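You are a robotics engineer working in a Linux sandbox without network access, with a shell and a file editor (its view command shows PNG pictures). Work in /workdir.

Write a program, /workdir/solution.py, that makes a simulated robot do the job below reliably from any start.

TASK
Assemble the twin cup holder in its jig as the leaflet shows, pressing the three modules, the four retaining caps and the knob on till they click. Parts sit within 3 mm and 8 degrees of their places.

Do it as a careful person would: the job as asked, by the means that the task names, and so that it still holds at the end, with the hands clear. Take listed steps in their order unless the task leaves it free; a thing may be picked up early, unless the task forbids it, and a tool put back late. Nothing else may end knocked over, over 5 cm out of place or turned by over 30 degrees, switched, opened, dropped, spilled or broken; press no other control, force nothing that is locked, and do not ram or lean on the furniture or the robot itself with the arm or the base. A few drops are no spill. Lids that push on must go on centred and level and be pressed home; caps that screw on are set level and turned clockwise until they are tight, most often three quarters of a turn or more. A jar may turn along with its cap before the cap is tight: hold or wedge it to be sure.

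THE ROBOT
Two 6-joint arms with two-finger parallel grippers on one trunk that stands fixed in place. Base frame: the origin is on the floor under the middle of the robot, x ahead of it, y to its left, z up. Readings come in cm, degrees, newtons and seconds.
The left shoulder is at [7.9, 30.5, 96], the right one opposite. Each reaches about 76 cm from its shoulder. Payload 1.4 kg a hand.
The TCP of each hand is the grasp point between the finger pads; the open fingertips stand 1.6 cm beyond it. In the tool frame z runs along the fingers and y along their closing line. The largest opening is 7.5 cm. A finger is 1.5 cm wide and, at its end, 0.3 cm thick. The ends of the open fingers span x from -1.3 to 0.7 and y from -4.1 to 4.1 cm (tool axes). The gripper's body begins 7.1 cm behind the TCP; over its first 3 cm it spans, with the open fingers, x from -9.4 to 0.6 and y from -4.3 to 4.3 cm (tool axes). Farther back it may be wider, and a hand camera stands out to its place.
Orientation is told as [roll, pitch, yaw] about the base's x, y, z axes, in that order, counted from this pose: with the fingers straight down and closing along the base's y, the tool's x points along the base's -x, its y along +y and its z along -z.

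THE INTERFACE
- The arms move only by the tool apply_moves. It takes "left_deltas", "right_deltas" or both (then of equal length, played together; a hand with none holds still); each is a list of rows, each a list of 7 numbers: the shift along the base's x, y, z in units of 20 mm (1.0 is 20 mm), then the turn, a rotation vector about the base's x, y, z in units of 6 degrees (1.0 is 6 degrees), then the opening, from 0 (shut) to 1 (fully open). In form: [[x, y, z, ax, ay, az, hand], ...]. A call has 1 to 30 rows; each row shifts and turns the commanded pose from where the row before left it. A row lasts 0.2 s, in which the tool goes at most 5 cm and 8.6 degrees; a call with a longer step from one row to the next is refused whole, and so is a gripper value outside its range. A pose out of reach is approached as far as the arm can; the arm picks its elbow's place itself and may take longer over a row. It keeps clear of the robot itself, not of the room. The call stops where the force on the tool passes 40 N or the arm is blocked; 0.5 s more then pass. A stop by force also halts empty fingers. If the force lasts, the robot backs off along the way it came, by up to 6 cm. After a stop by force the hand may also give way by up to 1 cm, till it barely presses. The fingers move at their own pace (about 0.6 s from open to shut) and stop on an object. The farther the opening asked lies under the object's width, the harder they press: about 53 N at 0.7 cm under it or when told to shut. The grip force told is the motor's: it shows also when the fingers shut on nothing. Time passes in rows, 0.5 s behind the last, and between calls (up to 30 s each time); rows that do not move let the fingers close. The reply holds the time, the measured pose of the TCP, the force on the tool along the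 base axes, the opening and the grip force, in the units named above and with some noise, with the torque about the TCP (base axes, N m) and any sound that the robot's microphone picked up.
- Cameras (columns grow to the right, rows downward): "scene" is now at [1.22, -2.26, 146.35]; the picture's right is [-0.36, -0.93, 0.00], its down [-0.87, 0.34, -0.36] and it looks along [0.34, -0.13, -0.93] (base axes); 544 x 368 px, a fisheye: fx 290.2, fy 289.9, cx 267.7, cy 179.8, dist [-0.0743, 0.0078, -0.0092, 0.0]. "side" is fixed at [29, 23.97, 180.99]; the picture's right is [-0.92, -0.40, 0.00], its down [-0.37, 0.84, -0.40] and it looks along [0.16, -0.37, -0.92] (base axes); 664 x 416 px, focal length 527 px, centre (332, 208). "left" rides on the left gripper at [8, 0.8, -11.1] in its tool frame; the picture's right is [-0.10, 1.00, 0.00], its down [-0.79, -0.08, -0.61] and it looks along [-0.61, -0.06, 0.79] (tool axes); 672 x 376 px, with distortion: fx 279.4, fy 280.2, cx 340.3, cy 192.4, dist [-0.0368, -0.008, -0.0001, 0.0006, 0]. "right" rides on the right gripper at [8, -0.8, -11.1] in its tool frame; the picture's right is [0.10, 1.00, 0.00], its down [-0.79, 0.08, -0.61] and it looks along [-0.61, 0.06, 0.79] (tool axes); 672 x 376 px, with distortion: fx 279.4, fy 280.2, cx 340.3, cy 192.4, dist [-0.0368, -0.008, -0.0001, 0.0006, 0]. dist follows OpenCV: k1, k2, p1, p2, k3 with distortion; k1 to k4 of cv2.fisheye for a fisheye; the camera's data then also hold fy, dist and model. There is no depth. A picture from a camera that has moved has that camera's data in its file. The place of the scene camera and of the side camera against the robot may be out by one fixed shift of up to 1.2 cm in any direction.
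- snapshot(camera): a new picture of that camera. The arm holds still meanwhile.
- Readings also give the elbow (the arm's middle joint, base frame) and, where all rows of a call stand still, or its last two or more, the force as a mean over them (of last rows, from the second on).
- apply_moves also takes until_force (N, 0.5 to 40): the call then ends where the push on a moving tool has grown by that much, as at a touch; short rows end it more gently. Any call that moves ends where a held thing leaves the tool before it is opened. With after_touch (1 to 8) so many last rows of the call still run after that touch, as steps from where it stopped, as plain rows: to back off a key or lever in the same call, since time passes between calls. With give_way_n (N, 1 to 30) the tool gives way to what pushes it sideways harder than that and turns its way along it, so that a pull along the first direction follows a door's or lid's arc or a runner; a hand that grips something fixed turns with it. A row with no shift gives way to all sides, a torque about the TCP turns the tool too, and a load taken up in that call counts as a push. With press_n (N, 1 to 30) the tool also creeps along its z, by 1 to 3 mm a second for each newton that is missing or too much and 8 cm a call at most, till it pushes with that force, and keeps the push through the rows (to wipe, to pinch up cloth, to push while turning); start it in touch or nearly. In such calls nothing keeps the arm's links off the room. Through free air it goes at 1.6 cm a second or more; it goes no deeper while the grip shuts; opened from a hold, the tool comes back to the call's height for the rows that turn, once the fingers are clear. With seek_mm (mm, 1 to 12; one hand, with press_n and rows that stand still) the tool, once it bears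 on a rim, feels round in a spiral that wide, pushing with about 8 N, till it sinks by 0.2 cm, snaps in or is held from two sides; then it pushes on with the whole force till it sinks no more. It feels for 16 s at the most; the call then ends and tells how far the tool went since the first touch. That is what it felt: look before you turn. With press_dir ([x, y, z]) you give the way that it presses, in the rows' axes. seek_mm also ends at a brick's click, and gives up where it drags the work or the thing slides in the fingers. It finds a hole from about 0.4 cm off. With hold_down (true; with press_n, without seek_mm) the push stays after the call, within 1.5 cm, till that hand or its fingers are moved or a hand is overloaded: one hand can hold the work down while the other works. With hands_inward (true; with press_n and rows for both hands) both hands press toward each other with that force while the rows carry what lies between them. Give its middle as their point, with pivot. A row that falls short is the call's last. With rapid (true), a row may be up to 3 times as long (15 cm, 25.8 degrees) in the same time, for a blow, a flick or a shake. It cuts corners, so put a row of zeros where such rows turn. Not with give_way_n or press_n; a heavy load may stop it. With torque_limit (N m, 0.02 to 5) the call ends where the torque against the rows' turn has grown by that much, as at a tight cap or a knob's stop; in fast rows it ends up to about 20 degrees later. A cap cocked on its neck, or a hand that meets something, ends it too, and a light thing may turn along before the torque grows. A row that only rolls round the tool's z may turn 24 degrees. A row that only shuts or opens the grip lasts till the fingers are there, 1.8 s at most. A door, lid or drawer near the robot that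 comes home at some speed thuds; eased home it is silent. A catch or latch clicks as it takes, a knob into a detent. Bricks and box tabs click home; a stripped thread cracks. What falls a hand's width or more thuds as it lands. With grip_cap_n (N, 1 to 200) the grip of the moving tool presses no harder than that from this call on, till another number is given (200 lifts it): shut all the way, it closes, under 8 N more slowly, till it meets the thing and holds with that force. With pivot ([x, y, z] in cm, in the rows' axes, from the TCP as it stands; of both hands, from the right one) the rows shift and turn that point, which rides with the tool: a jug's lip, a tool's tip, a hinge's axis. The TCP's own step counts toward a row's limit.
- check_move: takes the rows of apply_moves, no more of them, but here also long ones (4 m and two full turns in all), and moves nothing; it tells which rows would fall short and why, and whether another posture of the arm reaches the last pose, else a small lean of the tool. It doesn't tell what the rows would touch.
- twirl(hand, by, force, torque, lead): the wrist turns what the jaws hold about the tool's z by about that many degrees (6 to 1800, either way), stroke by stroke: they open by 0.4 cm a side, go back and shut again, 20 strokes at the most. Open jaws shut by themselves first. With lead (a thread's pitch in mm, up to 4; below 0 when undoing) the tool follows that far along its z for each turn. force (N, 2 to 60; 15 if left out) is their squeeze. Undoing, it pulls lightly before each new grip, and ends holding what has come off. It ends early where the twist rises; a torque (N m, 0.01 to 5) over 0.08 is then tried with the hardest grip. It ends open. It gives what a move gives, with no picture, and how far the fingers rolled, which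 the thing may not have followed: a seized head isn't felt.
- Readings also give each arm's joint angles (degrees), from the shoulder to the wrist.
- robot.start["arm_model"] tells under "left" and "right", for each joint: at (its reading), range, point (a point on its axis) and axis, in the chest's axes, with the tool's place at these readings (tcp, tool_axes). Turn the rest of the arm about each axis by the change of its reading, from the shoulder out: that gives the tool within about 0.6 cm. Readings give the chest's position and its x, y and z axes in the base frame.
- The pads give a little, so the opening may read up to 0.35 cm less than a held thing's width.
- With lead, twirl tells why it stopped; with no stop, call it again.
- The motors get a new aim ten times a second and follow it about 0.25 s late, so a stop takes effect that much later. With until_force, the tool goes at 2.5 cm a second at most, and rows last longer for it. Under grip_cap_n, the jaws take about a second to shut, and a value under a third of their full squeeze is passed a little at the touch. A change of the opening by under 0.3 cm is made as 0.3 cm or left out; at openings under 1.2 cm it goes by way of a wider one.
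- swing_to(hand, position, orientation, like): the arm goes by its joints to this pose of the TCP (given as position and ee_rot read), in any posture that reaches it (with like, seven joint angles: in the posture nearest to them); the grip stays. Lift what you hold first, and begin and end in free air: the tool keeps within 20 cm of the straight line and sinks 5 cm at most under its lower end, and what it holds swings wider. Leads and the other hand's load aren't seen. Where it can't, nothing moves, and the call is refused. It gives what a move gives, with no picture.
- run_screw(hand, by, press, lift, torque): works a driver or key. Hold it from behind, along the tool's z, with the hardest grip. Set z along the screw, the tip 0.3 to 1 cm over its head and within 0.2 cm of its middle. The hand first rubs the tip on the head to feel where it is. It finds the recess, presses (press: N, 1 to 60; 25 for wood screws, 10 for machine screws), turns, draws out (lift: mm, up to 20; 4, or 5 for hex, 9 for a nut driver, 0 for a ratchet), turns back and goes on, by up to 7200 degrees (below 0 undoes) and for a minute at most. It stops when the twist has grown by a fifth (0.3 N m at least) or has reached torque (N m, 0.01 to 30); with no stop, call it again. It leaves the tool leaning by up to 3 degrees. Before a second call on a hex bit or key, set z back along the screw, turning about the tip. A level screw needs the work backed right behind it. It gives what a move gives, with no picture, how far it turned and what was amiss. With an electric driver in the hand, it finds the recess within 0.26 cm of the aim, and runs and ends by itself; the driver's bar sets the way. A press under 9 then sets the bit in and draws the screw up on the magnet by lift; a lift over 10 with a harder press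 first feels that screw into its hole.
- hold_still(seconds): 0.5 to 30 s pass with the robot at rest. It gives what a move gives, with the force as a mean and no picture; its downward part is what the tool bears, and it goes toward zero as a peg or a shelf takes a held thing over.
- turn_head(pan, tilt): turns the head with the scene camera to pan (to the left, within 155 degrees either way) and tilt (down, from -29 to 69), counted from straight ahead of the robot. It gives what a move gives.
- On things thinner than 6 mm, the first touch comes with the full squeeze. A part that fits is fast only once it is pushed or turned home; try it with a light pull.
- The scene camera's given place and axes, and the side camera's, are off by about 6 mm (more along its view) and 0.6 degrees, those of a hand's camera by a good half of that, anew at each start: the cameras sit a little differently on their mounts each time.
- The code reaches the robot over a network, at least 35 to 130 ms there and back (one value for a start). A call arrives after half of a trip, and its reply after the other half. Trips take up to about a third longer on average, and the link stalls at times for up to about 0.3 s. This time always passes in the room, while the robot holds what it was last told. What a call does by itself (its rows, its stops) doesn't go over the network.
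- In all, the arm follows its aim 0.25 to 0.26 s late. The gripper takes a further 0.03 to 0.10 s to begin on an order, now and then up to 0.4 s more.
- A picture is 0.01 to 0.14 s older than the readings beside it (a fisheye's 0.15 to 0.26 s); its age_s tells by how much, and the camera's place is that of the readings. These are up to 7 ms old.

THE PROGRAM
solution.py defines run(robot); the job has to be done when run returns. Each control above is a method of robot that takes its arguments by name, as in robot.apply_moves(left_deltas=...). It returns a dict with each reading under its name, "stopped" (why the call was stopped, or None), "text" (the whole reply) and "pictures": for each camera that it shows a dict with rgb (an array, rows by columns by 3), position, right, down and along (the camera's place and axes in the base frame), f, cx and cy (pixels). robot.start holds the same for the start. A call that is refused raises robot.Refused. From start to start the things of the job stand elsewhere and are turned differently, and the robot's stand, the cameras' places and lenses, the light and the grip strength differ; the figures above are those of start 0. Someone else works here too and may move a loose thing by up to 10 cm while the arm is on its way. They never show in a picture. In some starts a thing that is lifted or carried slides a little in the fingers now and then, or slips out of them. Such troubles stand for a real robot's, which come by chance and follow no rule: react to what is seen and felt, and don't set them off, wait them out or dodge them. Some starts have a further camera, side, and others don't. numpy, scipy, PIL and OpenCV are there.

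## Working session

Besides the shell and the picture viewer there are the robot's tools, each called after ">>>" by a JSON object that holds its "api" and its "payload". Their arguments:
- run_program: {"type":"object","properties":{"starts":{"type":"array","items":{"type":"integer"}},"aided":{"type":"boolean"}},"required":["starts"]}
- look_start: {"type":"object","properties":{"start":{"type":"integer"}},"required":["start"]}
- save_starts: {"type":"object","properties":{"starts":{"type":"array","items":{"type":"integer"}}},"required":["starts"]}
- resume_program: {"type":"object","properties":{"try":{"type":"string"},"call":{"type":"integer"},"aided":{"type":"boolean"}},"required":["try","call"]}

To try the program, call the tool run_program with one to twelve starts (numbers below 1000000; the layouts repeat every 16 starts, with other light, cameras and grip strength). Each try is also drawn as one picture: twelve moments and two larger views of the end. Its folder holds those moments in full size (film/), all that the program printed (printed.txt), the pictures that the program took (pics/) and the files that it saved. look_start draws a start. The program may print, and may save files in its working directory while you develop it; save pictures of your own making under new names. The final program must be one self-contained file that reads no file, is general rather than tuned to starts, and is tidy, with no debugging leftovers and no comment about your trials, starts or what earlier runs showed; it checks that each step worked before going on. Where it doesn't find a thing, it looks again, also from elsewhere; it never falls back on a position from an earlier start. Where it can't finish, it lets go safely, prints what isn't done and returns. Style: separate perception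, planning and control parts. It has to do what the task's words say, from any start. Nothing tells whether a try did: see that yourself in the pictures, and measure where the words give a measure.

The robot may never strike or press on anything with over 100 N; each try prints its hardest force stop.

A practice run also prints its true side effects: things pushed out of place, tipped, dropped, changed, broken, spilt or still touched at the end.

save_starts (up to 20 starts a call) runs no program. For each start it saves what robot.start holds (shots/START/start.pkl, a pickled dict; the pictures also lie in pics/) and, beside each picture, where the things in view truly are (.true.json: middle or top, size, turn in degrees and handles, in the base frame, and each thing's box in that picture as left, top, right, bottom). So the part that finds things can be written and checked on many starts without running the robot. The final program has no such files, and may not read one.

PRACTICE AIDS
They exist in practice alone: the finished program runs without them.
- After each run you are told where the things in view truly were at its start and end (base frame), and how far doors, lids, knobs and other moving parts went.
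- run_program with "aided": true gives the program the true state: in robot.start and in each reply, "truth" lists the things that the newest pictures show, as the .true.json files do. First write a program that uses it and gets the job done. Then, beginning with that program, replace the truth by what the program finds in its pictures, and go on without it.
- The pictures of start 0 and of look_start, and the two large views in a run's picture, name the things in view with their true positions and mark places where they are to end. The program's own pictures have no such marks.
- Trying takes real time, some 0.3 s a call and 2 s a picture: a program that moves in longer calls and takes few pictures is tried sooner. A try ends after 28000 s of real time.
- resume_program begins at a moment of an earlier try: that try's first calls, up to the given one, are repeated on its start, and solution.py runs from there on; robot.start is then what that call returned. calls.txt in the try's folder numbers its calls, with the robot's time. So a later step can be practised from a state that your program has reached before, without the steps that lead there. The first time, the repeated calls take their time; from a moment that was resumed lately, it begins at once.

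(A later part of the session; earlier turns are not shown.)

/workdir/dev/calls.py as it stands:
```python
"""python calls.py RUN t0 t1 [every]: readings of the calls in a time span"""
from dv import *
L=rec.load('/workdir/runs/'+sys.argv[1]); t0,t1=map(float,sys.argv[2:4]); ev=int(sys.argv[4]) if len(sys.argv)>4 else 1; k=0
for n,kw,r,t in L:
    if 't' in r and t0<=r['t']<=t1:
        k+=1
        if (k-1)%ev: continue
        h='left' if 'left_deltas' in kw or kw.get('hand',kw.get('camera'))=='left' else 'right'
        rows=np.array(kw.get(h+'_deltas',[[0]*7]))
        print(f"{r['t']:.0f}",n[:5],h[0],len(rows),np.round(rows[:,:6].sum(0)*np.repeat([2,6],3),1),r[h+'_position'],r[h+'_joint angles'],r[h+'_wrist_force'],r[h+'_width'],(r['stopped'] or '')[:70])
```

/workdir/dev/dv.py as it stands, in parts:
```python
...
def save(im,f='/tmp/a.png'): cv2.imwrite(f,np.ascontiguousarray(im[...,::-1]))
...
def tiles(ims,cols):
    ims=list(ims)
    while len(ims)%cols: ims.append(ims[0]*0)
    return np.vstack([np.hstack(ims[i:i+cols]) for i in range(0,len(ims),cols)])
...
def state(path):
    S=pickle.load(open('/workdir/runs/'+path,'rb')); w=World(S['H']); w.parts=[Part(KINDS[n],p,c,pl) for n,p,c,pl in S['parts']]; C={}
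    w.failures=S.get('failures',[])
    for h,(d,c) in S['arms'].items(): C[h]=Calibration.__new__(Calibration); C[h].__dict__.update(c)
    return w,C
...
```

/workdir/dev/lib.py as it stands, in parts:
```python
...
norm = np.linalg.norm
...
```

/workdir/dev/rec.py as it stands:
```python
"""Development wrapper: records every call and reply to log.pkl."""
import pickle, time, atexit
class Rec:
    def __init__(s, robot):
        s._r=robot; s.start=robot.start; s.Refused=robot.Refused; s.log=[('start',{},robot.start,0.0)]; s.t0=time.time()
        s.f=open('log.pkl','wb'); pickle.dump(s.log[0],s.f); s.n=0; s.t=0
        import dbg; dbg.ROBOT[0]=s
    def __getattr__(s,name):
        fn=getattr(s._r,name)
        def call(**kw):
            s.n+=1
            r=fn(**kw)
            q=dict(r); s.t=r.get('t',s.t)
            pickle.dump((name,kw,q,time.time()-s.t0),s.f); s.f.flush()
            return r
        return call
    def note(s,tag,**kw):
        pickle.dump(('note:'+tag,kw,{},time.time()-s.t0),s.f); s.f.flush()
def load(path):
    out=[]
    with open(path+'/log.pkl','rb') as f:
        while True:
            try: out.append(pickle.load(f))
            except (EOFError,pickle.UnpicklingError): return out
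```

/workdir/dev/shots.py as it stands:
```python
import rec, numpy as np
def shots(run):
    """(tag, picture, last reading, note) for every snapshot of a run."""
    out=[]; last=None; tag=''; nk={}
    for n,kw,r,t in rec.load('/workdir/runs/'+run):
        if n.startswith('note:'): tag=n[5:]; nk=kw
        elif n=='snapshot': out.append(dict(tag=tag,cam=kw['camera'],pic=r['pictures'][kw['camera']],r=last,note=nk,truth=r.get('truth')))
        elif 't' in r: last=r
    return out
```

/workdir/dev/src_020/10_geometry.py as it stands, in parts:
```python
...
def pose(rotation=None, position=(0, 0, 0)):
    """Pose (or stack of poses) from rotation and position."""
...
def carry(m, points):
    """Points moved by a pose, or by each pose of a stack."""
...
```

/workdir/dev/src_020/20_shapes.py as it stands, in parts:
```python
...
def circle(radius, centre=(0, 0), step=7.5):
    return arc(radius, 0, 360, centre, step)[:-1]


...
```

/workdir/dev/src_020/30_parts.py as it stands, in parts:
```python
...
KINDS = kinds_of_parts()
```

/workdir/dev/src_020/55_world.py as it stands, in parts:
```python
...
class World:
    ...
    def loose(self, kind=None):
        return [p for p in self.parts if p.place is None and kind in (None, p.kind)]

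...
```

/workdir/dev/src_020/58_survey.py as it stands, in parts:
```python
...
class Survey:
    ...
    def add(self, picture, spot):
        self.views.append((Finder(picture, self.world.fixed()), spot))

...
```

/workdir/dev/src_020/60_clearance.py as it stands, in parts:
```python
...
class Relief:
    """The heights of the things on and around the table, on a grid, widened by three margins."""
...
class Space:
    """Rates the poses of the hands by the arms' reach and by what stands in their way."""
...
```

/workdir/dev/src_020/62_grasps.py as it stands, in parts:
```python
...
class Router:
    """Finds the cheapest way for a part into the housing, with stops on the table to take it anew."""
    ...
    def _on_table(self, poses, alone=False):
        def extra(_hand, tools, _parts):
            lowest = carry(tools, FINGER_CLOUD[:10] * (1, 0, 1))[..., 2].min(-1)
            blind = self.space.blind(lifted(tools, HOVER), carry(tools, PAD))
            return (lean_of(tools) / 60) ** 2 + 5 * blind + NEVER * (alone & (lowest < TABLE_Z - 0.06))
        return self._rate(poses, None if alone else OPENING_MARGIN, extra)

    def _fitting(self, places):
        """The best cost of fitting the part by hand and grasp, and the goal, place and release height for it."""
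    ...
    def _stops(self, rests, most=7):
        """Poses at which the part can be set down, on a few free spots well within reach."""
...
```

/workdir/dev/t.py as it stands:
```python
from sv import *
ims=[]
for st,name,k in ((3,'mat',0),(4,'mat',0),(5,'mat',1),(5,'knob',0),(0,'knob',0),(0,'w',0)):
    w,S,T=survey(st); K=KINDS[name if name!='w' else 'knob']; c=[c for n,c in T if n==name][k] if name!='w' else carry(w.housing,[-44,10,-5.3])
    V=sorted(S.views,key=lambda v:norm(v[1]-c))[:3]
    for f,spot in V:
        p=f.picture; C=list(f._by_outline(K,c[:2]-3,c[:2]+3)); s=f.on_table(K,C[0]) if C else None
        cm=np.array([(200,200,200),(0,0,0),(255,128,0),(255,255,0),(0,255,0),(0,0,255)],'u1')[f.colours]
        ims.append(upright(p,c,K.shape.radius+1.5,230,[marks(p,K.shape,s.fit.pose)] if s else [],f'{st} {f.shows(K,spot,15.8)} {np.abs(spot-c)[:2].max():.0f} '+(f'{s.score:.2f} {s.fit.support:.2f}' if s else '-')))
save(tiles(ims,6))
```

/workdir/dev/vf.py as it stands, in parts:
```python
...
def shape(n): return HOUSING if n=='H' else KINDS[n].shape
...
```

```bash
cd /workdir/dev && python - < /tmp/t.py
```

```text
bezel [ 68.1  -12.08  74.4 ] -87
ring [ 67.74 -38.11  74.4 ] 0
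ring [66.17 10.52 74.4 ] 0
mat [77.58 16.05 74.45] 154
dimmer [ 44.83 -31.75  74.9 ] -132
charger [ 50.93 -32.62  75.  ] 132
grip finger [45.44 12.43 75.43] 67
grip finger [47.3   1.62 75.43] 172
grip finger [39.83 11.36 75.43] 84
grip finger [71.31 19.47 75.43] -111
grip finger [51.47 28.48 75.43] -42
grip finger [51.75  9.15 75.43] -39
lamp [ 52.62 -39.72  74.71] 6
knob [ 57.01 -30.24  74.75] 0
cap [ 34.49 -33.07  74.6 ] -5
cap [ 39.56 -37.02  74.6 ] 3
cap [37.3  -9.21 74.6 ] 0
cap [ 43.51 -41.38  74.6 ] 1
[61.5  19.2  74.58]
0.75 {'left': array([ 6., 30., 96.]), 'right': array([  6., -30.,  96.])}
205 55 0.0 [0.] [1000.] [0.]
206 50 0.0 [0.] [0.03] [0.]
207 45 0.0 [0.] [0.] [0.]
208 40 0.0 [0.] [0.] [0.]
209 35 0.0 [0.] [0.] [0.]
210 30 0.0 [0.] [0.] [0.]
211 25 0.1 [0.21] [0.] [0.]
212 20 0.9 [1.17] [0.] [0.]
349 55 0.0 [0.] [1000.] [0.]
350 50 0.0 [0.] [1000.] [0.]
351 45 0.0 [0.] [1000.] [0.]
352 40 0.0 [0.] [0.03] [0.]
353 35 0.0 [0.] [0.] [0.]
354 30 0.1 [0.09] [0.] [0.]
355 25 0.3 [0.45] [0.] [0.]
356 20 1.0 [1.28] [0.] [0.]
357 15 2.6 [1000.] [0.] [0.]
493 55 0.9 [0.98] [1000.] [0.]
494 50 0.9 [0.98] [1000.] [0.]
495 45 0.9 [1.04] [1000.] [0.]
496 40 1.0 [1.16] [0.49] [0.]
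497 35 1.1 [1.36] [0.] [0.]
498 30 1.4 [1.67] [0.] [0.]
499 25 1.7 [2.13] [0.] [0.]
500 20 2.3 [2.86] [0.] [0.]
504 0 2.4 [2.89] [0.] [0.]
505 5 1.8 [2.2] [0.] [0.]
512 40 1.3 [1.28] [1000.] [0.]
513 45 1.5 [1.42] [1000.] [0.]
514 50 1.8 [1.62] [1000.] [0.]
515 55 2.1 [1.91] [1000.] [0.]
516 60 2.7 [2.33] [1000.] [0.]
576 0 2.9 [1000.] [0.] [0.]
577 5 2.5 [2.98] [0.] [0.]
709 55 2.8 [3.01] [1000.] [0.]
710 50 2.3 [2.57] [1000.] [0.]
711 45 2.1 [2.36] [0.87] [0.]
712 40 2.0 [2.3] [0.] [0.]
713 35 2.0 [2.37] [0.] [0.]
714 30 2.1 [2.57] [0.] [0.]
715 25 2.4 [2.93] [0.] [0.]
716 20 2.8 [1000.] [0.] [0.]
853 55 0.0 [0.] [1000.] [0.]
854 50 0.0 [0.] [1000.] [0.]
855 45 0.0 [0.] [1000.] [0.]
856 40 0.0 [0.] [0.49] [0.]
857 35 0.0 [0.01] [0.] [0.]
858 30 0.1 [0.17] [0.] [0.]
859 25 0.4 [0.57] [0.] [0.]
860 20 1.1 [1.4] [0.] [0.]
861 15 2.6 [1000.] [0.] [0.]
1141 55 0.0 [0.] [1000.] [0.]
1142 50 0.0 [0.] [1000.] [0.]
1143 45 0.0 [0.] [1000.] [0.]
1144 40 0.0 [0.] [0.03] [0.]
1145 35 0.0 [0.05] [0.] [0.]
1146 30 0.4 [0.51] [0.] [0.]
1147 25 1.6 [1.94] [0.] [0.]
1285 55 0.0 [0.02] [1000.] [0.]
1286 50 0.1 [0.16] [1000.] [0.]
1287 45 0.4 [0.49] [1000.] [0.]
1288 40 1.0 [1.14] [0.49] [0.]
1289 35 2.1 [2.46] [0.] [0.]
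1645 55 0.2 [0.24] [1000.] [0.]
1646 50 0.5 [0.56] [1000.] [0.]
1647 45 1.0 [1.12] [0.87] [0.]
1648 40 1.9 [2.13] [0.] [0.]
1664 40 2.0 [2.02] [1000.] [1000.]
1665 45 2.3 [2.24] [1000.] [1000.]
1666 50 2.9 [2.91] [1000.] [1.5]
Move(hand='left', grasp=array([[-0.57,  0.79, -0.21,  0.38],
       [ 0.82,  0.55, -0.15,  0.2 ],
       [-0.  , -0.26, -0.97,  2.52],
       [ 0.  ,  0.  ,  0.  ,  1.  ]]), width=0.0, goal=array([[-0.9 , -0.44, -0.  , 60.15],
       [ 0.44, -0.9 ,  0.  , 19.86],
       [-0.  , -0.  ,  1.  , 74.  ],
       [ 0.  ,  0.  ,  0.  ,  1.  ]]), cost=np.float64(1010.3377071641469), place=None, release=0.0, drag=array([-1.35,  0.66,  0.  ]))
30.19472002065533
```

```bash
cd /workdir/dev && cat > /tmp/t.py <<'EOF'
from dv import *
w,C=state('020_start21/state_73.pkl')
m=w.loose(KINDS['mat'])[0]
m.pose=m.pose.copy(); m.pose[:2,3]=carry(w.housing,(-31.67,11.54,-5.42))[:2]
sp=Space(w,C,m); R=Router(m.kind,sp,w)
S=R._stops({0}); t,_=R._on_table(S,True)
for xy in np.unique(S[:,:2,3].round(1),axis=0):
    k=norm(S[:,:2,3]-xy,axis=1)<.2; print(xy,k.sum(),t[k].min((0,2)))
f,_=R._fitting([1]); print(f.min(1))
h=sp.relief.layers[0]; im=np.clip((h-73)*30,0,255).astype('u1')[::-1,::-1]; im=cv2.cvtColor(im,cv2.COLOR_GRAY2RGB)
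for xy in np.unique(S[:,:2,3].round(1),axis=0):
    c=(xy-Relief.LOW)/Relief.CELL; cv2.circle(im,(int(1080-c[1]),int(680-c[0])),28,(255,0,0))
save(im)
EOF
python - < /tmp/t.py
```

```text
[39. 20.] 12 [   0. 1000.]
[39.  27.5] 12 [   0. 1000.]
[43.5 26. ] 12 [   0. 1000.]
[45.  21.5] 12 [0.   0.93]
[45.  33.5] 12 [   0. 1000.]
[51.  18.5] 12 [0.   1.19]
[57. 20.] 12 [   0.12 1000.  ]
[1000.      0.66]
```

View /tmp/a.png

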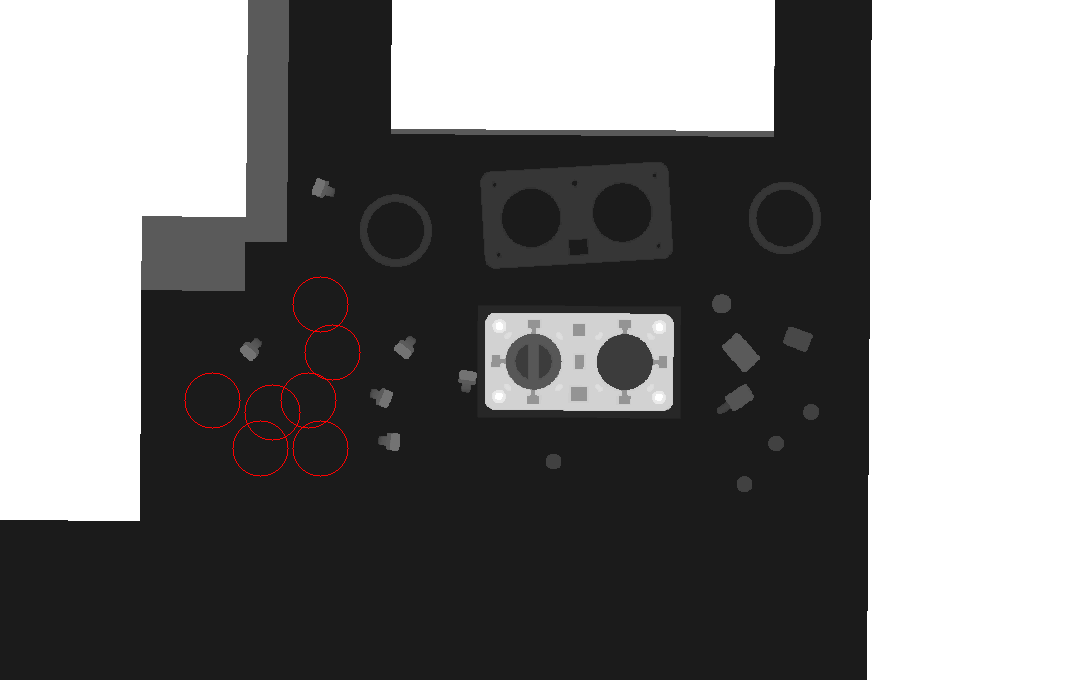

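```bash
cd /workdir/dev && awk '$1>=540 && $1<=760' ../runs/020_start22/out.txt | grep -v -E "trim|anchor|hover|bias|touch|right \[|sunk" | cut -c1-170 | head -70
```

```text
545   locate grip finger #112  .76 1.00 .29 [-.52 .51 -.38 .54 -.41 1.82]
555  on [.14 .03 -.04 -.06 -.19 .08]
559  dragged [-9.86 .11 -2.56 .05 3.61 .42] [-9.00 .02 -.00]
566   cand grip finger .72 .33 [-29.18 25.03 -5.25] False
566 plan grip finger left drag lean 65 65 cost 33.21 place None .00 pad [3.41 -.55 -.86]
573   locate grip finger #113  .82 1.00 .30 [-.29 .51 -.35 .27 .07 1.75]
580  on [-.23 -.09 -.10 .22 .87 -.16]
584  dragged [-8.95 -.10 -.05 -.61 -.05 .17] [-9.00 .12 -.00]
591   cand grip finger .76 .41 [-29.06 16.32 -5.25] False
591 plan grip finger left  lean 50 35 cost 12.32 place None .00 pad [-.10 .00 2.20]
594   locate grip finger #114  .97 1.00 .30 [-.28 .21 -.18 -.15 -.07 .57]
600  at [-.14 .06 -.25 .12 .23 .10]
601  grip 1.72 1.80
603   held #115 .86 63 [-.06 -.09 -.04 .03 -.02 .03]
612  set [-.03 .07 -.07 .08 -.03 -.05]
616 plan grip finger right  lean 20 20 cost 4.37 place 1 .00 pad [-.25 .00 2.60]
625   locate grip finger #116  .86 .53 .30 [-.30 .03 -.05 .10 .40 1.77]
630  at [-.33 -.09 -.06 -.45 .68 -.04]
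631  grip 1.19 .80
634 SETBACK Setback('the grip missed a grip finger')
634 plan grip finger left  lean 30 30 cost 8.22 place 1 .50 pad [-.10 .00 2.20]
644   locate grip finger #118 A .85 .32 .30 [.15 -.12 -.19 .54 -.82 -.95]
650  at [-.17 .19 .03 .10 .04 .05]
651  grip 1.72 1.80
652   held #119 .73 44 [-.15 -.10 -.09 .09 -.06 -.03]
659   held #121 .75 44 [.08 .03 .06 -.00 -.04 .03]
664   held #123 .69 36 [-.01 -.01 -.01 .01 -.00 -.01]
669   held #125 .74 35 [-.01 -.02 -.01 .01 .00 -.01]
669   resting .04 -.58
674   held #127 .89 45 [.02 -.02 .00 .01 .01 -.01]
700   held #129 .80 46 [-.01 -.01 -.01 .00 .00 -.00]
700  seen [.14 .34 -.02]
700 ATTEMPT grip finger 0 False False
702   held #131 .78 45 [-.06 -.00 -.04 .00 -.00 -.00]
725   held #133 .79 14 [.06 .00 .04 -.00 -.00 .00]
725  seen [-.01 .01 -1.48]
725 ATTEMPT grip finger 1 True True
730   placed #135 .02 .38 42 [.03 .00 .01 -.36 .76 -.13]
730 DONE grip finger
730 STATE 434 cpu 47.90 MB 250
730 plan grip finger left  lean 25 25 cost 11.24 place None .00 pad [.00 .00 1.75]
734   locate grip finger #137 A .74 1.00 .30 [-.19 .11 -.08 -.27 -.31 -.61]
741  at [-.00 .05 .18 -.06 .08 .07]
742  grip 1.72 1.80
744   held #138 .90 41 [.08 -.10 .04 .03 -.02 -.05]
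751  set [.14 -.14 -.22 -.08 -.03 .06]
755 plan grip finger right  lean 30 30 cost 5.89 place 0 1.00 pad [.00 .00 1.75]
```

View /workdir/runs/020_start22/film.png

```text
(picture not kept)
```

```bash
cd /workdir/runs/020_start22 && ls film | head -30; cd ../../dev; python - <<'EOF'
from dv import *
import glob
fs=sorted(glob.glob('/workdir/runs/020_start22/film/*'))
ims=[]
for f in fs:
    im=cv2.imread(f)[...,::-1]
    if im.shape[:2]==(368,544):
        c=cv2.resize(np.ascontiguousarray(im[150:310,30:200]),None,fx=2.2,fy=2.2,interpolation=cv2.INTER_CUBIC); cv2.putText(c,f.split('/')[-1],(3,14),0,.5,(255,0,0)); ims.append(c)
save(tiles(ims[4:10],3))
EOF
```

```text
00_0s.png
01_47s.png
02_116s.png
03_193s.png
04_275s.png
05_428s.png
06_591s.png
07_866s.png
08_1013s.png
09_1252s.png
10_1463s.png
11_1782s.pngTraceback (most recent call last):
  File "<stdin>", line 9, in <module>
  File "/workdir/dev/dv.py", line 13, in tiles
    return np.vstack([np.hstack(ims[i:i+cols]) for i in range(0,len(ims),cols)])
           ~~~~~~~~~^^^^^^^^^^^^^^^^^^^^^^^^^^^^^^^^^^^^^^^^^^^^^^^^^^^^^^^^^^^^
    return _nx.concatenate(arrs, 0, dtype=dtype, casting=casting)
           ~~~~~~~~~~~~~~~^^^^^^^^^^^^^^^^^^^^^^^^^^^^^^^^^^^^^^^
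ValueError: need at least one array to concatenate
```

View /tmp/a.png

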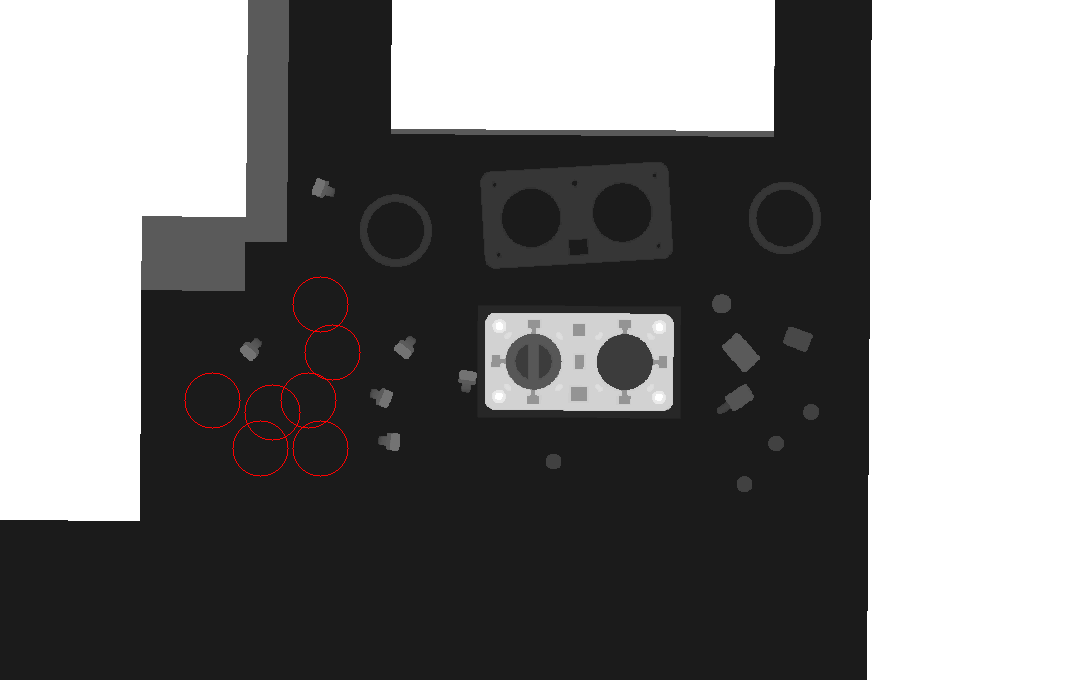

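```bash
cd /workdir/dev; cat > film.py <<'EOF'
"""film.py RUN i,j,.. x0 y0 x1 y1 (fractions) [size]"""
from dv import *
import glob
fs=sorted(glob.glob(f'/workdir/runs/{sys.argv[1]}/film/*')); x0,y0,x1,y1=map(float,sys.argv[3:7]); ims=[]
for i in map(int,sys.argv[2].split(',')):
    im=cv2.imread(fs[i])[...,::-1]; h,w=im.shape[:2]; c=np.ascontiguousarray(im[int(y0*h):int(y1*h),int(x0*w):int(x1*w)]); k=float(sys.argv[7] if len(sys.argv)>7 else 380)/c.shape[1]
    c=cv2.resize(c,None,fx=k,fy=k,interpolation=cv2.INTER_CUBIC); cv2.putText(c,fs[i].split('/')[-1],(3,14),0,.5,(255,0,0)); ims.append(c)
save(tiles(ims,min(3,len(ims))))
EOF
python film.py 020_start22 4,5,6,7,9,11 0.05 0.45 0.35 0.85
```

```text
(no output)
```

View /tmp/a.png

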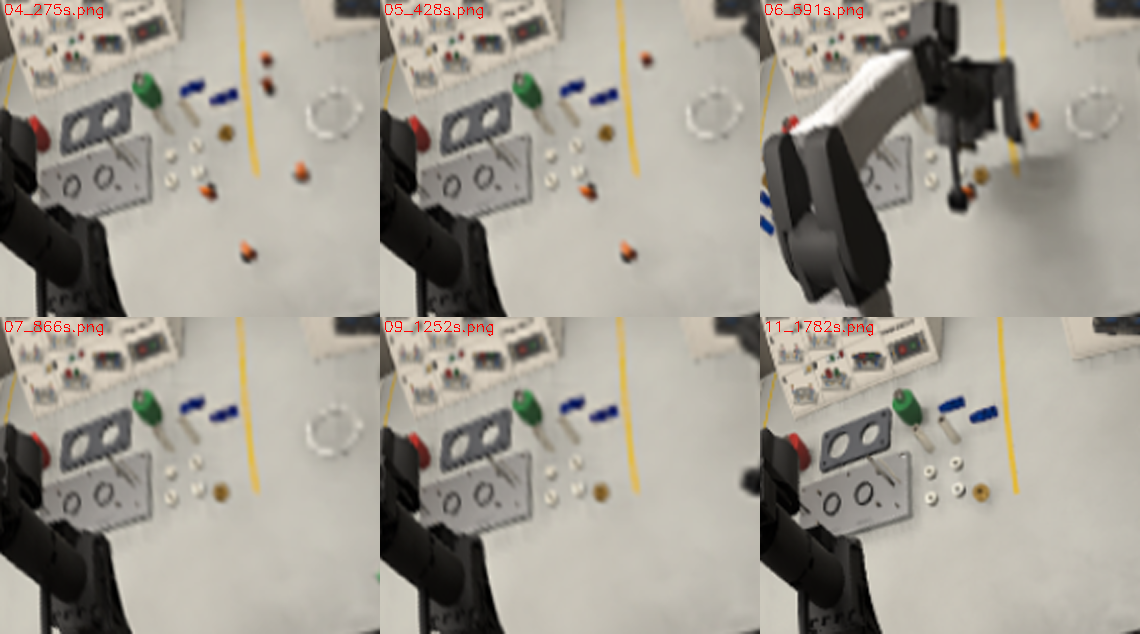

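```bash
cd /workdir/dev && awk '$1>=215 && $1<=800' ../runs/020_start25/out.txt | grep -v -E "trim|anchor|hover|bias|touch|right \[|sunk|held|resting|STATE" | cut -c1-150 | head -80; python - <<'EOF'
from dv import *
last=None
for n,kw,r,_ in rec.load('/workdir/runs/020_start25'):
    for t in r.get('truth',[]) if isinstance(r.get('truth'),list) else []:
        if 'finger' in t['name']: 
            c=np.round(t.get('middle',t.get('centre')),0)
            key=tuple(c)
            if last is None: last=set()
            if key not in last and (c[2]<76.5 or c[2]<0): last.add(key); print(round(r['t']),key,end='; ')
EOF
```

```text
215   slipped .60 .62
224  stir [-.07 .10 -.09]
228  stir [-.06 .11 -.10]
229   slipped .67 .70
229  seen [.01 .14 .05]
229 ATTEMPT mat 2 False False
231   slipped .61 .63
238   slipped .57 .58
238  seen [.09 -.20 -2.62]
238 ATTEMPT mat 3 True True
242   placed #56 .47 .84 143 [-.06 -.06 -.14 -.36 -.48 1.11]
242 DONE mat
242 plan grip finger right  lean 10 10 cost .68 place 3 1.00 pad [.00 .00 1.75]
247   locate grip finger #58 A .73 1.00 .30 [.04 -.08 -.29 .11 -.20 -.75]
252  at [.02 .14 .04 .01 -.07 .29]
253  grip 1.73 1.80
255   slipped .69 .55
282  seen [-.04 .07 -1.21]
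282 ATTEMPT grip finger 0 True True
285   placed #71 .80 .77 90 [-.01 -.01 -.06 -.49 -.09 .29]
285 DONE grip finger
285 plan grip finger right  lean 20 20 cost 1.76 place 4 1.00 pad [.00 .00 1.75]
292   locate grip finger #73 A .06 1.00 .30 [-.45 -1.61 -.02 -.02 .02 -2.83]
292 SETBACK Setback('a grip finger is not where it should be')
294   cand grip finger .85 .45 [-27.84 -6.79 -4.82] True
294   cand grip finger .71 .15 [-31.88 -.56 -4.85] True
298   cand grip finger .83 .45 [-27.84 -6.79 -4.82] True
298   cand grip finger .71 .15 [-31.88 -.56 -4.85] True
298   cand grip finger .67 .04 [-26.10 -14.94 -4.65] False
298 plan grip finger left  lean 20 20 cost 3.08 place 2 1.00 pad [.00 .00 1.75]
306   locate grip finger #75  .82 .37 .25 [.03 -.18 -.22 .69 -.31 -.18]
310  at [.01 -.02 .01 .17 .05 -.03]
311  grip 1.70 1.80
349  seen [.08 -.02 -.47]
349 ATTEMPT grip finger 0 True True
353   placed #88 .21 .46 65 [-.00 .02 1.28 -.03 2.31 -.07]
372  poke right .22 7.50 [-1.85 .28 -.10]
374  press 6 -.38 [-.5, -.4, 1.4] 0 [-.10 1.65 .95 -1.27 -1.33 .16]
375   TEXT heard thud, thud
378   placed #91 .07 .41 71 [.02 -.04 .03 .75 .84 .40]
378 DONE grip finger
378 plan grip finger left  lean 20 20 cost 4.30 place 1 .00 pad [-.25 .00 2.60]
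385   locate grip finger #93 A .87 1.00 .04 [.12 -.75 -.11 -.42 .25 -1.22]
389  at [-.02 .03 .16 -.12 -.21 -.17]
390  grip .70 .80
392   slipped .63 .65
396   slipped .68 .36
433  seen [.03 .09 -1.80]
433 ATTEMPT grip finger 0 True True
437   placed #106 .83 .80 87 [-.01 -.03 -.05 -.11 -.34 .04]
437 DONE grip finger
437 plan grip finger left  lean 10 10 cost 5.74 place None .00 pad [.00 .00 1.75]
441   locate grip finger #108 A .92 .43 .30 [-.01 -.14 -.13 -.56 -.65 .55]
446  at [-.03 .13 -.03 -.06 .15 .08]
447  grip 1.70 1.80
449   slipped .69 .57
457  set [.14 -.15 .20 -.04 .07 -.02]
461 plan grip finger right  lean 10 10 cost .68 place 5 1.00 pad [.00 .00 1.75]
469   locate grip finger #111 A .81 .30 .30 [.27 .48 -.33 .25 -.10 1.72]
473  at [-.04 .17 .10 -.06 -.08 .06]
474  grip 1.73 1.80
479   slipped .67 .51
500  seen [-.02 -.05 -1.09]
500 ATTEMPT grip finger 0 True True
503   placed #124 .73 .89 56 [-.01 -.01 -.03 .10 -.25 .09]
503 DONE grip finger
503 plan grip finger left  lean 55 50 cost 11.76 place None .00 pad [-.25 .00 2.80]
510   locate grip finger #125  .85 1.00 .30 [-.79 .36 -.49 -.20 -.00 .11]
521  at [.01 .02 .03 .01 .04 .06]
522  grip .70 .80
525   slipped .66 .65
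536  set [.14 .22 -.10 .49 .01 .20]
540 plan grip finger right  lean 15 15 cost 2.18 place 4 1.00 pad [.00 .00 1.75]
550   locate grip finger #127  .88 .35 .30 [-.18 .25 -.05 .59 .49 -.14]
555  at [-.16 .04 -.09 .03 -.06 .13]
556  grip 1.73 1.80
564   slipped .60 .37
586  seen [.09 -.20 .01]
586 ATTEMPT grip finger 0 False False
600  seen [.09 .21 .01]
0 (np.float64(44.0), np.float64(15.0), np.float64(75.0)); 0 (np.float64(72.0), np.float64(15.0), np.float64(75.0)); 0 (np.float64(36.0), np.float64(-4.0), np.float64(75.0)); 0 (np.float64(42.0), np.float64(8.0), np.float64(75.0)); 0 (np.float64(50.0), np.float64(19.0), np.float64(75.0)); 0 (np.float64(69.0), np.float64(21.0), np.float64(75.0)); 292 (np.float64(37.0), np.float64(12.0), np.float64(75.0)); Traceback (most recent call last):
  File "<stdin>", line 9, in <module>
KeyError: 't'
```

```bash
cd /workdir/dev && awk '$1>=311 && $1<=378' ../runs/020_start25/out.txt | grep -v -E "trim|STATE" | cut -c1-150; python vf.py 020_start25:87,88,89,91+020_start22:133,135 4 1 380
```

```text
311  grip 1.70 1.80
313   held #76 .85 34 [.00 -.03 .00 .02 -.08 -.01]
319   anchor #77 .93 591 [.15 -.13 .14 -.20 .08 -.11]
319   held #78 .82 34 [-.01 .03 -.00 -.02 -.01 .03]
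321   anchor #79 .90 544 [-.07 -.15 .11 -.20 -.07 -.19]
321   held #80 .94 34 [-.01 .00 -.01 -.00 .00 .00]
328   anchor #81 .92 560 [.01 .16 -.18 .14 .14 .08]
328   held #82 .87 31 [-.00 -.00 .00 .00 -.01 -.00]
328   resting -.29 -.67
331   anchor #83 .91 572 [.02 -.15 .26 -.21 -.08 -.07]
331   held #84 .62 34 [.02 .00 .02 -.00 -.01 .00]
343  hover [-1.00 1.00] [-.29 -.37 .15]
344  touch [-.17 -.27 -.32]
346  bias 2.30 [.17 .19 -.55]
347  right [-.23 .07 -1.22]
348  sunk [-.11 .14 -1.09]
349   anchor #85 .91 533 [-.09 .08 -.15 -.02 .13 .23]
349   held #86 .86 22 [.00 -.00 .00 -.00 .00 -.00]
349  seen [.08 -.02 -.47]
349 ATTEMPT grip finger 0 True True
353   anchor #87 .94 619 [.12 -.04 .00 .00 .01 .01]
353   placed #88 .21 .46 65 [-.00 .02 1.28 -.03 2.31 -.07]
360   anchor #89 .94 496 [-.02 .04 .04 .27 -.12 -.18]
372  poke right .22 7.50 [-1.85 .28 -.10]
374  press 6 -.38 [-.5, -.4, 1.4] 0 [-.10 1.65 .95 -1.27 -1.33 .16]
375   TEXT heard thud, thud
378   anchor #90 .96 483 [.07 -.17 .05 .04 .23 -.27]
378   placed #91 .07 .41 71 [.02 -.04 .03 .75 .84 .40]
378 DONE grip finger
378 plan grip finger left  lean 20 20 cost 4.30 place 1 .00 pad [-.25 .00 2.60]
```

View /tmp/a.png

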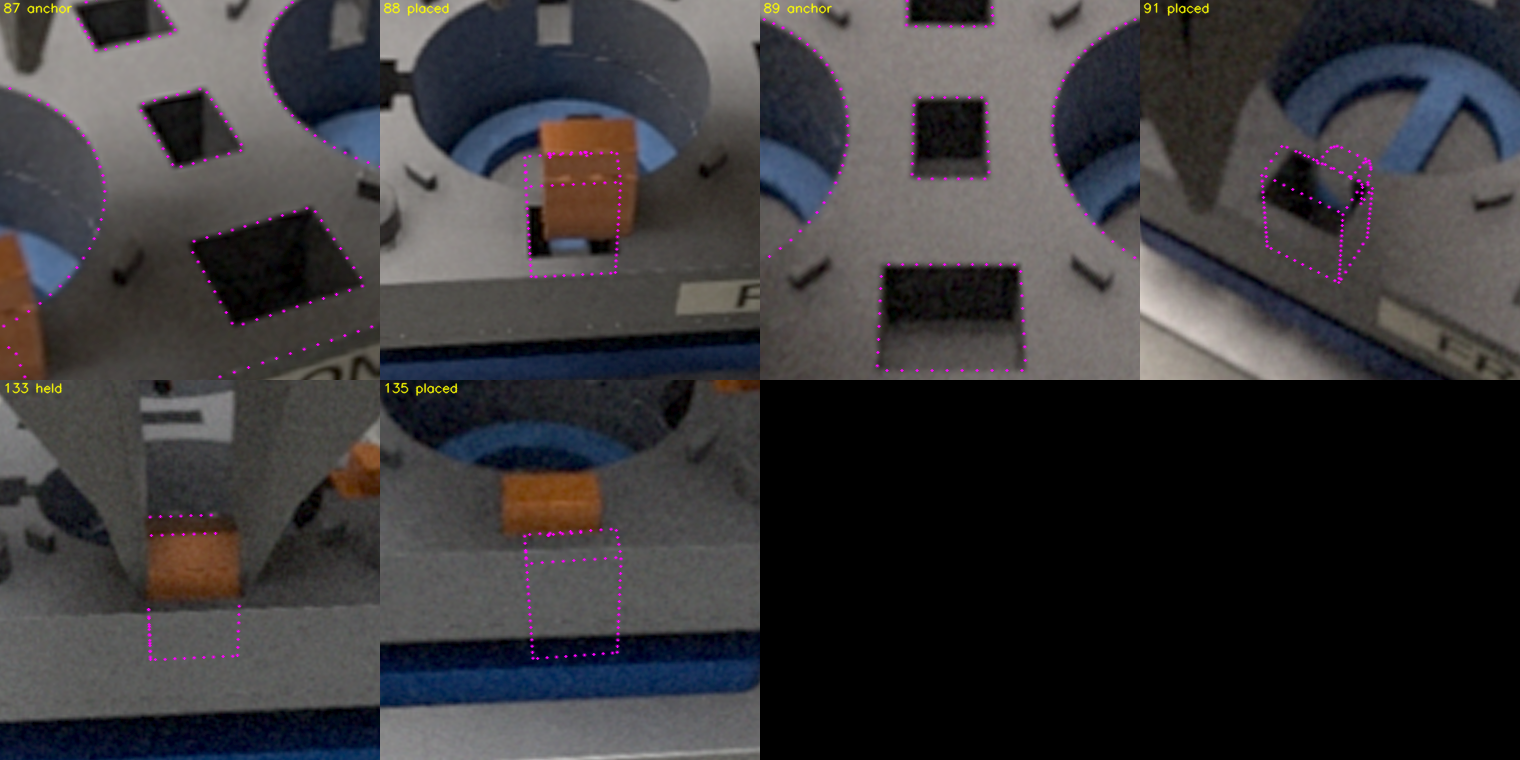

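```bash
cd /workdir/dev && python vf.py 020_start25:76,82,84,86 3.2 1 380; python calls.py 020_start25 331 353 | cut -c1-190 | tail -24
```

```text
331 apply l 5 [-0.4 -0.6 -0.8  0.2 -0.9  0.3] [45.38, -8.31, 84.48] [45.3, 60.8, 0.0, 43.7, 56.7, 103.4, 41.5] [4.2, -4.8, 0.2] 1.7 
338 apply l 30 [-0.4 -0.2  0.1 -8.1 -6.6 -2.1] [45.11, -8.32, 84.07] [45.4, 48.6, 0.0, 70.1, 33.0, 103.1, 41.1] [4.9, -5.4, -0.4] 1.7 
339 apply l 2 [ 0.5  0.2  0.4  0.1 -0.1  1.2] [45.24, -8.19, 84.08] [45.2, 48.5, 0.0, 70.1, 33.0, 103.1, 41.2] [1.5, -1.4, -1.8] 1.7 
340 apply l 2 [ 0.1  0.1  0.1 -0.1 -0.1  0.2] [45.3, -8.15, 84.11] [45.1, 48.5, 0.0, 70.1, 33.0, 103.1, 41.2] [1.5, -1.3, -2.1] 1.7 
341 apply l 2 [-0.4  0.  -0.  -0.2  1.1 -0.4] [45.21, -8.24, 84.11] [45.1, 48.5, 0.0, 70.1, 33.1, 102.4, 41.1] [1.5, -2.4, -2.2] 1.7 
342 apply l 2 [ 0.6  0.1  0.3  0.2 -1.5  0.8] [45.24, -8.21, 84.32] [45.0, 48.2, 0.0, 70.1, 33.2, 102.5, 41.1] [3.0, -4.3, -2.0] 1.7 
343 apply l 2 [-0.3 -0.1 -0.5 -0.2  1.  -0.5] [45.16, -8.31, 84.34] [45.2, 48.2, 0.0, 70.1, 33.1, 102.5, 41.2] [2.7, -2.5, -1.3] 1.7 
344 apply l 4 [-0.9  0.7 -3.8  3.2  3.3 -0.1] [45.02, -8.21, 83.66] [45.2, 48.9, 0.0, 70.2, 33.0, 102.3, 41.2] [-2.5, 2.8, 1.8] 1.7 
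346 apply l 4 [-2.   2.4 -2.1  6.1  4.8 -0. ] [44.78, -7.77, 83.38] [45.2, 49.1, 0.0, 70.2, 34.2, 103.0, 41.1] [-2.1, 1.5, 2.7] 1.7 
347 apply l 5 [ 1.4 -2.1  0.3  3.   2.4  0.8] [45.03, -8.27, 82.47] [45.4, 61.4, 0.0, 47.1, 53.6, 103.2, 41.6] [-4.3, 5.6, 2.3] 1.7 
348 apply l 2 [ 0.9 -0.2  1.9 -1.8 -2.4 -1.1] [45.13, -8.19, 82.6] [45.3, 61.4, 0.0, 46.8, 53.8, 103.3, 41.4] [1.7, -1.3, 1.1] 1.7 
349 apply l 1 [ 0.2 -0.5  0.4 -1.4  0.1  0.7] [45.28, -8.23, 83.15] [45.2, 61.3, 0.0, 45.8, 54.6, 103.2, 41.5] [-3.1, 3.2, 0.6] 1.7 
350 apply l 1 [ 0.1 -0.   0.5 -0.3 -0.1  0.1] [45.58, -8.46, 83.98] [45.2, 61.2, 0.0, 44.2, 55.4, 103.2, 41.5] [-1.3, 3.1, 1.5] 1.7 
351 apply l 1 [0. 0. 0. 0. 0. 0.] [45.48, -8.33, 83.62] [45.1, 61.2, 0.0, 44.9, 55.1, 103.2, 41.5] [2.1, -2.5, 1.2] 2.5 
```

View /tmp/a.png

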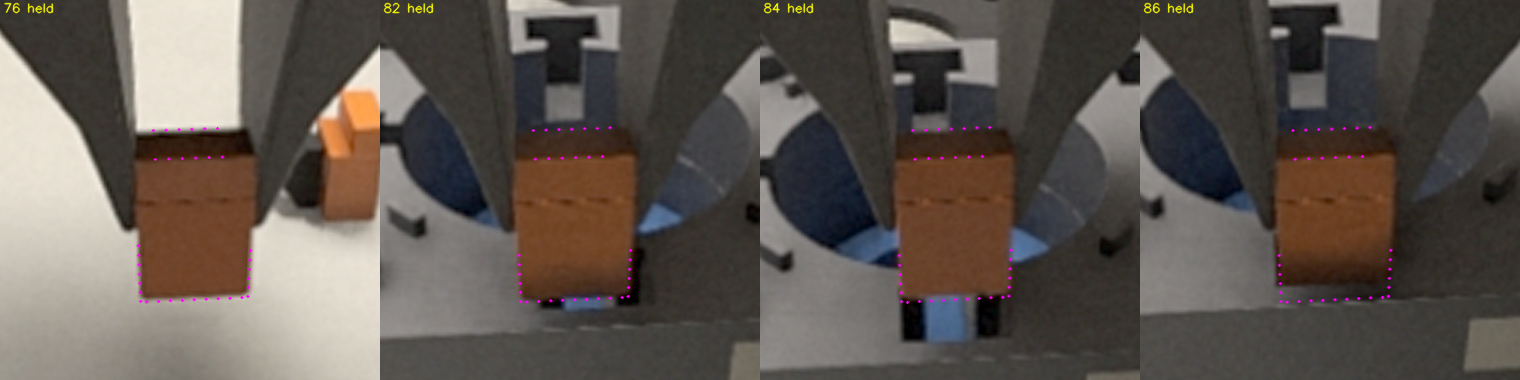

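```bash
cd /workdir/dev && cat lag.py; python lag.py 020_start25 319 353 | cut -c1-170; python - <<'EOF'
import pickle,glob,numpy as np
np.set_printoptions(precision=2,suppress=True)
for r in ('25','22','17','18'):
  fs=sorted(glob.glob(f'/workdir/runs/020_start{r}/state_*'),key=lambda f:int(f.split('_')[-1][:-4]))
  for f in fs[3:5]+fs[-1:]:
    S=pickle.load(open(f,'rb')); print(f.split('/')[-2:],*[(h[0],d['droop'],d['friction']) for h,(d,c) in S['arms'].items()])
EOF
```

```text
"""python lag.py RUN t0 t1: per call: rows, q, aim-q, z"""
from dv import *
def q_of(r,h):
    s=SIDE[h]; a=r[h+'_joint angles']; return np.array([-s*a[0],a[1],a[3],a[4],s*(a[5]-90),s*a[6]])
np.set_printoptions(precision=1)
L=rec.load('/workdir/runs/'+sys.argv[1]); cmd={}; W=list(map(float,sys.argv[2:]))
for n,kw,r,t in L:
    if n=='swing_to': cmd[kw['hand']]=pose(Rotation.from_euler('xyz',kw['orientation'],degrees=True).as_matrix()@FINGERS_DOWN,kw['position'])
    if n=='apply_moves':
        h='left' if 'left_deltas' in kw else 'right'; rows=np.array(kw[h+'_deltas'])
        for row in rows: cmd[h]=nudge(cmd[h],row[:6]*np.repeat([2,6],3))
        q=q_of(r,h)
        if any(a<=r['t']<=b for a,b in zip(W[::2],W[1::2])): print(f"{r['t']:.0f}",h[0],len(rows),'q',q,'lag',backward(h,cmd[h],0)-q,'z',r[h+'_position'][2],'F',r[h+'_wrist_force'],r[h+'_width'])
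319 l 27 q [-45.4  60.2  37.4  63.6  13.8  41.7] lag [-0.4  1.1 -0.1 -0.8  0.7  0.7] z 87.78 F [-4.0, 5.7, -0.7] 1.7
321 l 7 q [-45.5  61.   44.4  57.4  13.1  41.2] lag [-0.3  0.4  1.1 -1.3 -0.6 -0.6] z 83.91 F [-1.2, 1.6, 0.7] 1.7
323 l 6 q [-44.6  60.7  45.2  56.7  13.3  40.5] lag [ 0.4 -3.3  1.9 -1.7  0.7 -0.6] z 83.88 F [3.1, -3.9, -1.4] 1.7
325 l 6 q [-44.9  59.8  46.7  54.6  13.1  41.2] lag [-0.1 -3.1  2.  -1.4 -0.6  0.4] z 84.02 F [5.6, -5.9, 0.3] 1.7
326 l 2 q [-44.8  59.7  46.9  54.8  13.1  41.1] lag [-0.  -2.4 -0.1  0.6  0.   0.1] z 84.05 F [1.0, -1.2, -1.1] 1.7
327 l 2 q [-44.7  59.6  46.4  54.9  13.1  41.1] lag [-0.  -2.3  0.5 -0.3  0.1 -0.1] z 84.34 F [-1.2, 1.5, -3.2] 1.7
328 l 4 q [-44.8  61.   45.7  55.4  13.   41.1] lag [ 0.2  1.2  1.2 -0.1 -0.  -0.1] z 83.45 F [-6.0, 6.5, 1.0] 1.7
330 l 5 q [-44.7  60.5  42.7  58.3  13.1  41.1] lag [ 0.  -1.4  0.1 -0.  -0.1 -0. ] z 85.17 F [-2.7, 2.1, -1.8] 1.7
331 l 5 q [-45.3  60.8  43.7  56.7  13.4  41.5] lag [-0.4 -2.   1.5 -0.9  0.8  0.6] z 84.48 F [4.2, -4.8, 0.2] 1.7
338 l 30 q [-45.4  48.6  70.1  33.   13.1  41.1] lag [-0.3 -2.8  1.8 -1.6 -0.5 -0.6] z 84.07 F [4.9, -5.4, -0.4] 1.7
339 l 2 q [-45.2  48.5  70.1  33.   13.1  41.2] lag [-0.1 -2.2  0.  -0.2 -0.  -0.1] z 84.08 F [1.5, -1.4, -1.8] 1.7
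340 l 2 q [-45.1  48.5  70.1  33.   13.1  41.2] lag [-0.  -2.4  0.1 -0.2  0.  -0.1] z 84.11 F [1.5, -1.3, -2.1] 1.7
341 l 2 q [-45.1  48.5  70.1  33.1  12.4  41.1] lag [ 0.  -2.5  0.1  0.6 -0.3  0. ] z 84.11 F [1.5, -2.4, -2.2] 1.7
342 l 2 q [-45.   48.2  70.1  33.2  12.5  41.1] lag [ 0.  -2.4  0.  -0.3  1.  -0. ] z 84.32 F [3.0, -4.3, -2.0] 1.7
343 l 2 q [-45.2  48.2  70.1  33.1  12.5  41.2] lag [ 0.2 -1.9  0.  -0.1  0.  -0.1] z 84.34 F [2.7, -2.5, -1.3] 1.7
344 l 4 q [-45.2  48.9  70.2  33.   12.3  41.2] lag [ 0.1  1.3  0.2  0.4  0.2 -0.1] z 83.66 F [-2.5, 2.8, 1.8] 1.7
346 l 4 q [-45.2  49.1  70.2  34.2  13.   41.1] lag [ 0.1  2.3  1.2  4.6  0.3 -0.5] z 83.38 F [-2.1, 1.5, 2.7] 1.7
347 l 5 q [-45.4  61.4  47.1  53.6  13.2  41.6] lag [-0.3  2.1 -0.1  1.6  0.9  0.4] z 82.47 F [-4.3, 5.6, 2.3] 1.7
348 l 2 q [-45.3  61.4  46.8  53.8  13.3  41.4] lag [-0.1 -0.8  2.  -0.9  0.8 -1. ] z 82.6 F [1.7, -1.3, 1.1] 1.7
349 l 1 q [-45.2  61.3  45.8  54.6  13.2  41.5] lag [-0.1 -0.1  1.1 -1.   0.1 -0.1] z 83.15 F [-3.1, 3.2, 0.6] 1.7
350 l 1 q [-45.2  61.2  44.2  55.4  13.2  41.5] lag [ 0.1 -0.1  1.7 -1.  -0.  -0.1] z 83.98 F [-1.3, 3.1, 1.5] 1.7
351 l 1 q [-45.1  61.2  44.9  55.1  13.2  41.5] lag [-0.  -0.1  1.  -0.7 -0.  -0.1] z 83.62 F [2.1, -2.5, 1.2] 2.5
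['020_start25', 'state_171.pkl'] ('l', array([ 0.09, -0.18, -0.01, -0.2 , -0.04, -0.06]), array([0.39, 1.46, 0.83, 0.69, 0.78, 0.78])) ('r', array([ 0.02, -0.11, -0.05, -0.09, -0.09,  0.02]), array([0.3 , 1.54, 1.05, 0.91, 0.6 , 0.79]))
['020_start25', 'state_232.pkl'] ('l', array([ 0.11, -0.18,  0.05, -0.21,  0.01, -0.07]), array([0.43, 1.41, 0.8 , 0.68, 0.83, 0.83])) ('r', array([ 0.03, -0.11, -0.02, -0.12, -0.07,  0.03]), array([0.28, 1.57, 1.08, 0.82, 0.62, 0.79]))
['020_start25', 'state_999.pkl'] ('l', array([ 0.09, -0.06,  0.02, -0.2 ,  0.01, -0.08]), array([0.41, 1.3 , 0.83, 0.69, 0.9 , 0.8 ])) ('r', array([-0.18, -0.63,  0.4 , -0.25,  0.01,  0.  ]), array([0.39, 1.41, 0.85, 0.89, 0.78, 0.8 ]))
['020_start22', 'state_161.pkl'] ('l', array([ 0.04, -0.28, -0.01, -0.12, -0.03, -0.08]), array([0.32, 1.41, 0.78, 0.9 , 0.93, 0.93])) ('r', array([-0.02, -0.08, -0.15, -0.09, -0.  ,  0.07]), array([0.23, 1.44, 0.96, 0.75, 0.81, 0.92]))
['020_start22', 'state_214.pkl'] ('l', array([ 0.09, -0.23, -0.03, -0.08, -0.04, -0.11]), array([0.34, 1.38, 0.74, 0.87, 0.95, 0.97])) ('r', array([-0.07, -0.06, -0.18, -0.14,  0.01,  0.1 ]), array([0.27, 1.38, 0.93, 0.77, 0.82, 0.94]))
['020_start22', 'state_1110.pkl'] ('l', array([ 0.17, -0.26,  0.28, -0.3 , -0.03, -0.18]), array([0.41, 1.26, 0.69, 0.99, 1.01, 0.9 ])) ('r', array([-0.08, -0.22, -0.14, -0.31,  0.07,  0.09]), array([0.32, 1.52, 0.98, 0.74, 1.01, 1.06]))
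['020_start17', 'state_178.pkl'] ('l', array([ 0.1 , -0.07, -0.17, -0.1 , -0.01, -0.07]), array([0.42, 1.55, 1.03, 0.89, 0.8 , 0.79])) ('r', array([-0.02, -0.18,  0.01, -0.25,  0.02, -0.05]), array([0.32, 1.47, 0.9 , 0.95, 0.87, 0.91]))
['020_start17', 'state_219.pkl'] ('l', array([ 0.1 , -0.07, -0.17, -0.1 , -0.01, -0.07]), array([0.42, 1.55, 1.03, 0.89, 0.8 , 0.79])) ('r', array([ 0.  , -0.17, -0.03, -0.21,  0.  , -0.04]), array([0.32, 1.47, 0.87, 0.91, 0.85, 0.89]))
['020_start17', 'state_1170.pkl'] ('l', array([ 0.22,  0.18, -0.37, -0.08, -0.01, -0.3 ]), array([0.42, 1.44, 1.05, 0.79, 0.88, 0.72])) ('r', array([-0.06, -0.01, -0.21, -0.09,  0.01, -0.03]), array([0.39, 1.44, 0.92, 0.85, 0.89, 0.84]))
['020_start18', 'state_161.pkl'] ('l', array([ 0.11, -0.03, -0.35,  0.04,  0.  , -0.12]), array([0.42, 1.55, 0.94, 0.81, 0.71, 0.72])) ('r', array([-0.07, -0.12, -0.19,  0.  , -0.09,  0.03]), array([0.42, 1.48, 0.94, 0.68, 0.73, 0.93]))
['020_start18', 'state_199.pkl'] ('l', array([ 0.13, -0.  , -0.34,  0.02, -0.  , -0.14]), array([0.44, 1.52, 0.96, 0.8 , 0.71, 0.7 ])) ('r', array([-0.07, -0.1 , -0.22, -0.01, -0.08,  0.02]), array([0.42, 1.5 , 0.96, 0.64, 0.72, 0.91]))
['020_start18', 'state_1273.pkl'] ('l', array([ 0.29, -0.01, -0.15, -0.05, -0.05, -0.27]), array([0.51, 1.34, 0.95, 0.85, 0.79, 0.69])) ('r', array([-0.09, -0.42,  0.31, -0.21,  0.16,  0.06]), array([0.4 , 1.43, 0.92, 0.72, 0.66, 0.87]))
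```

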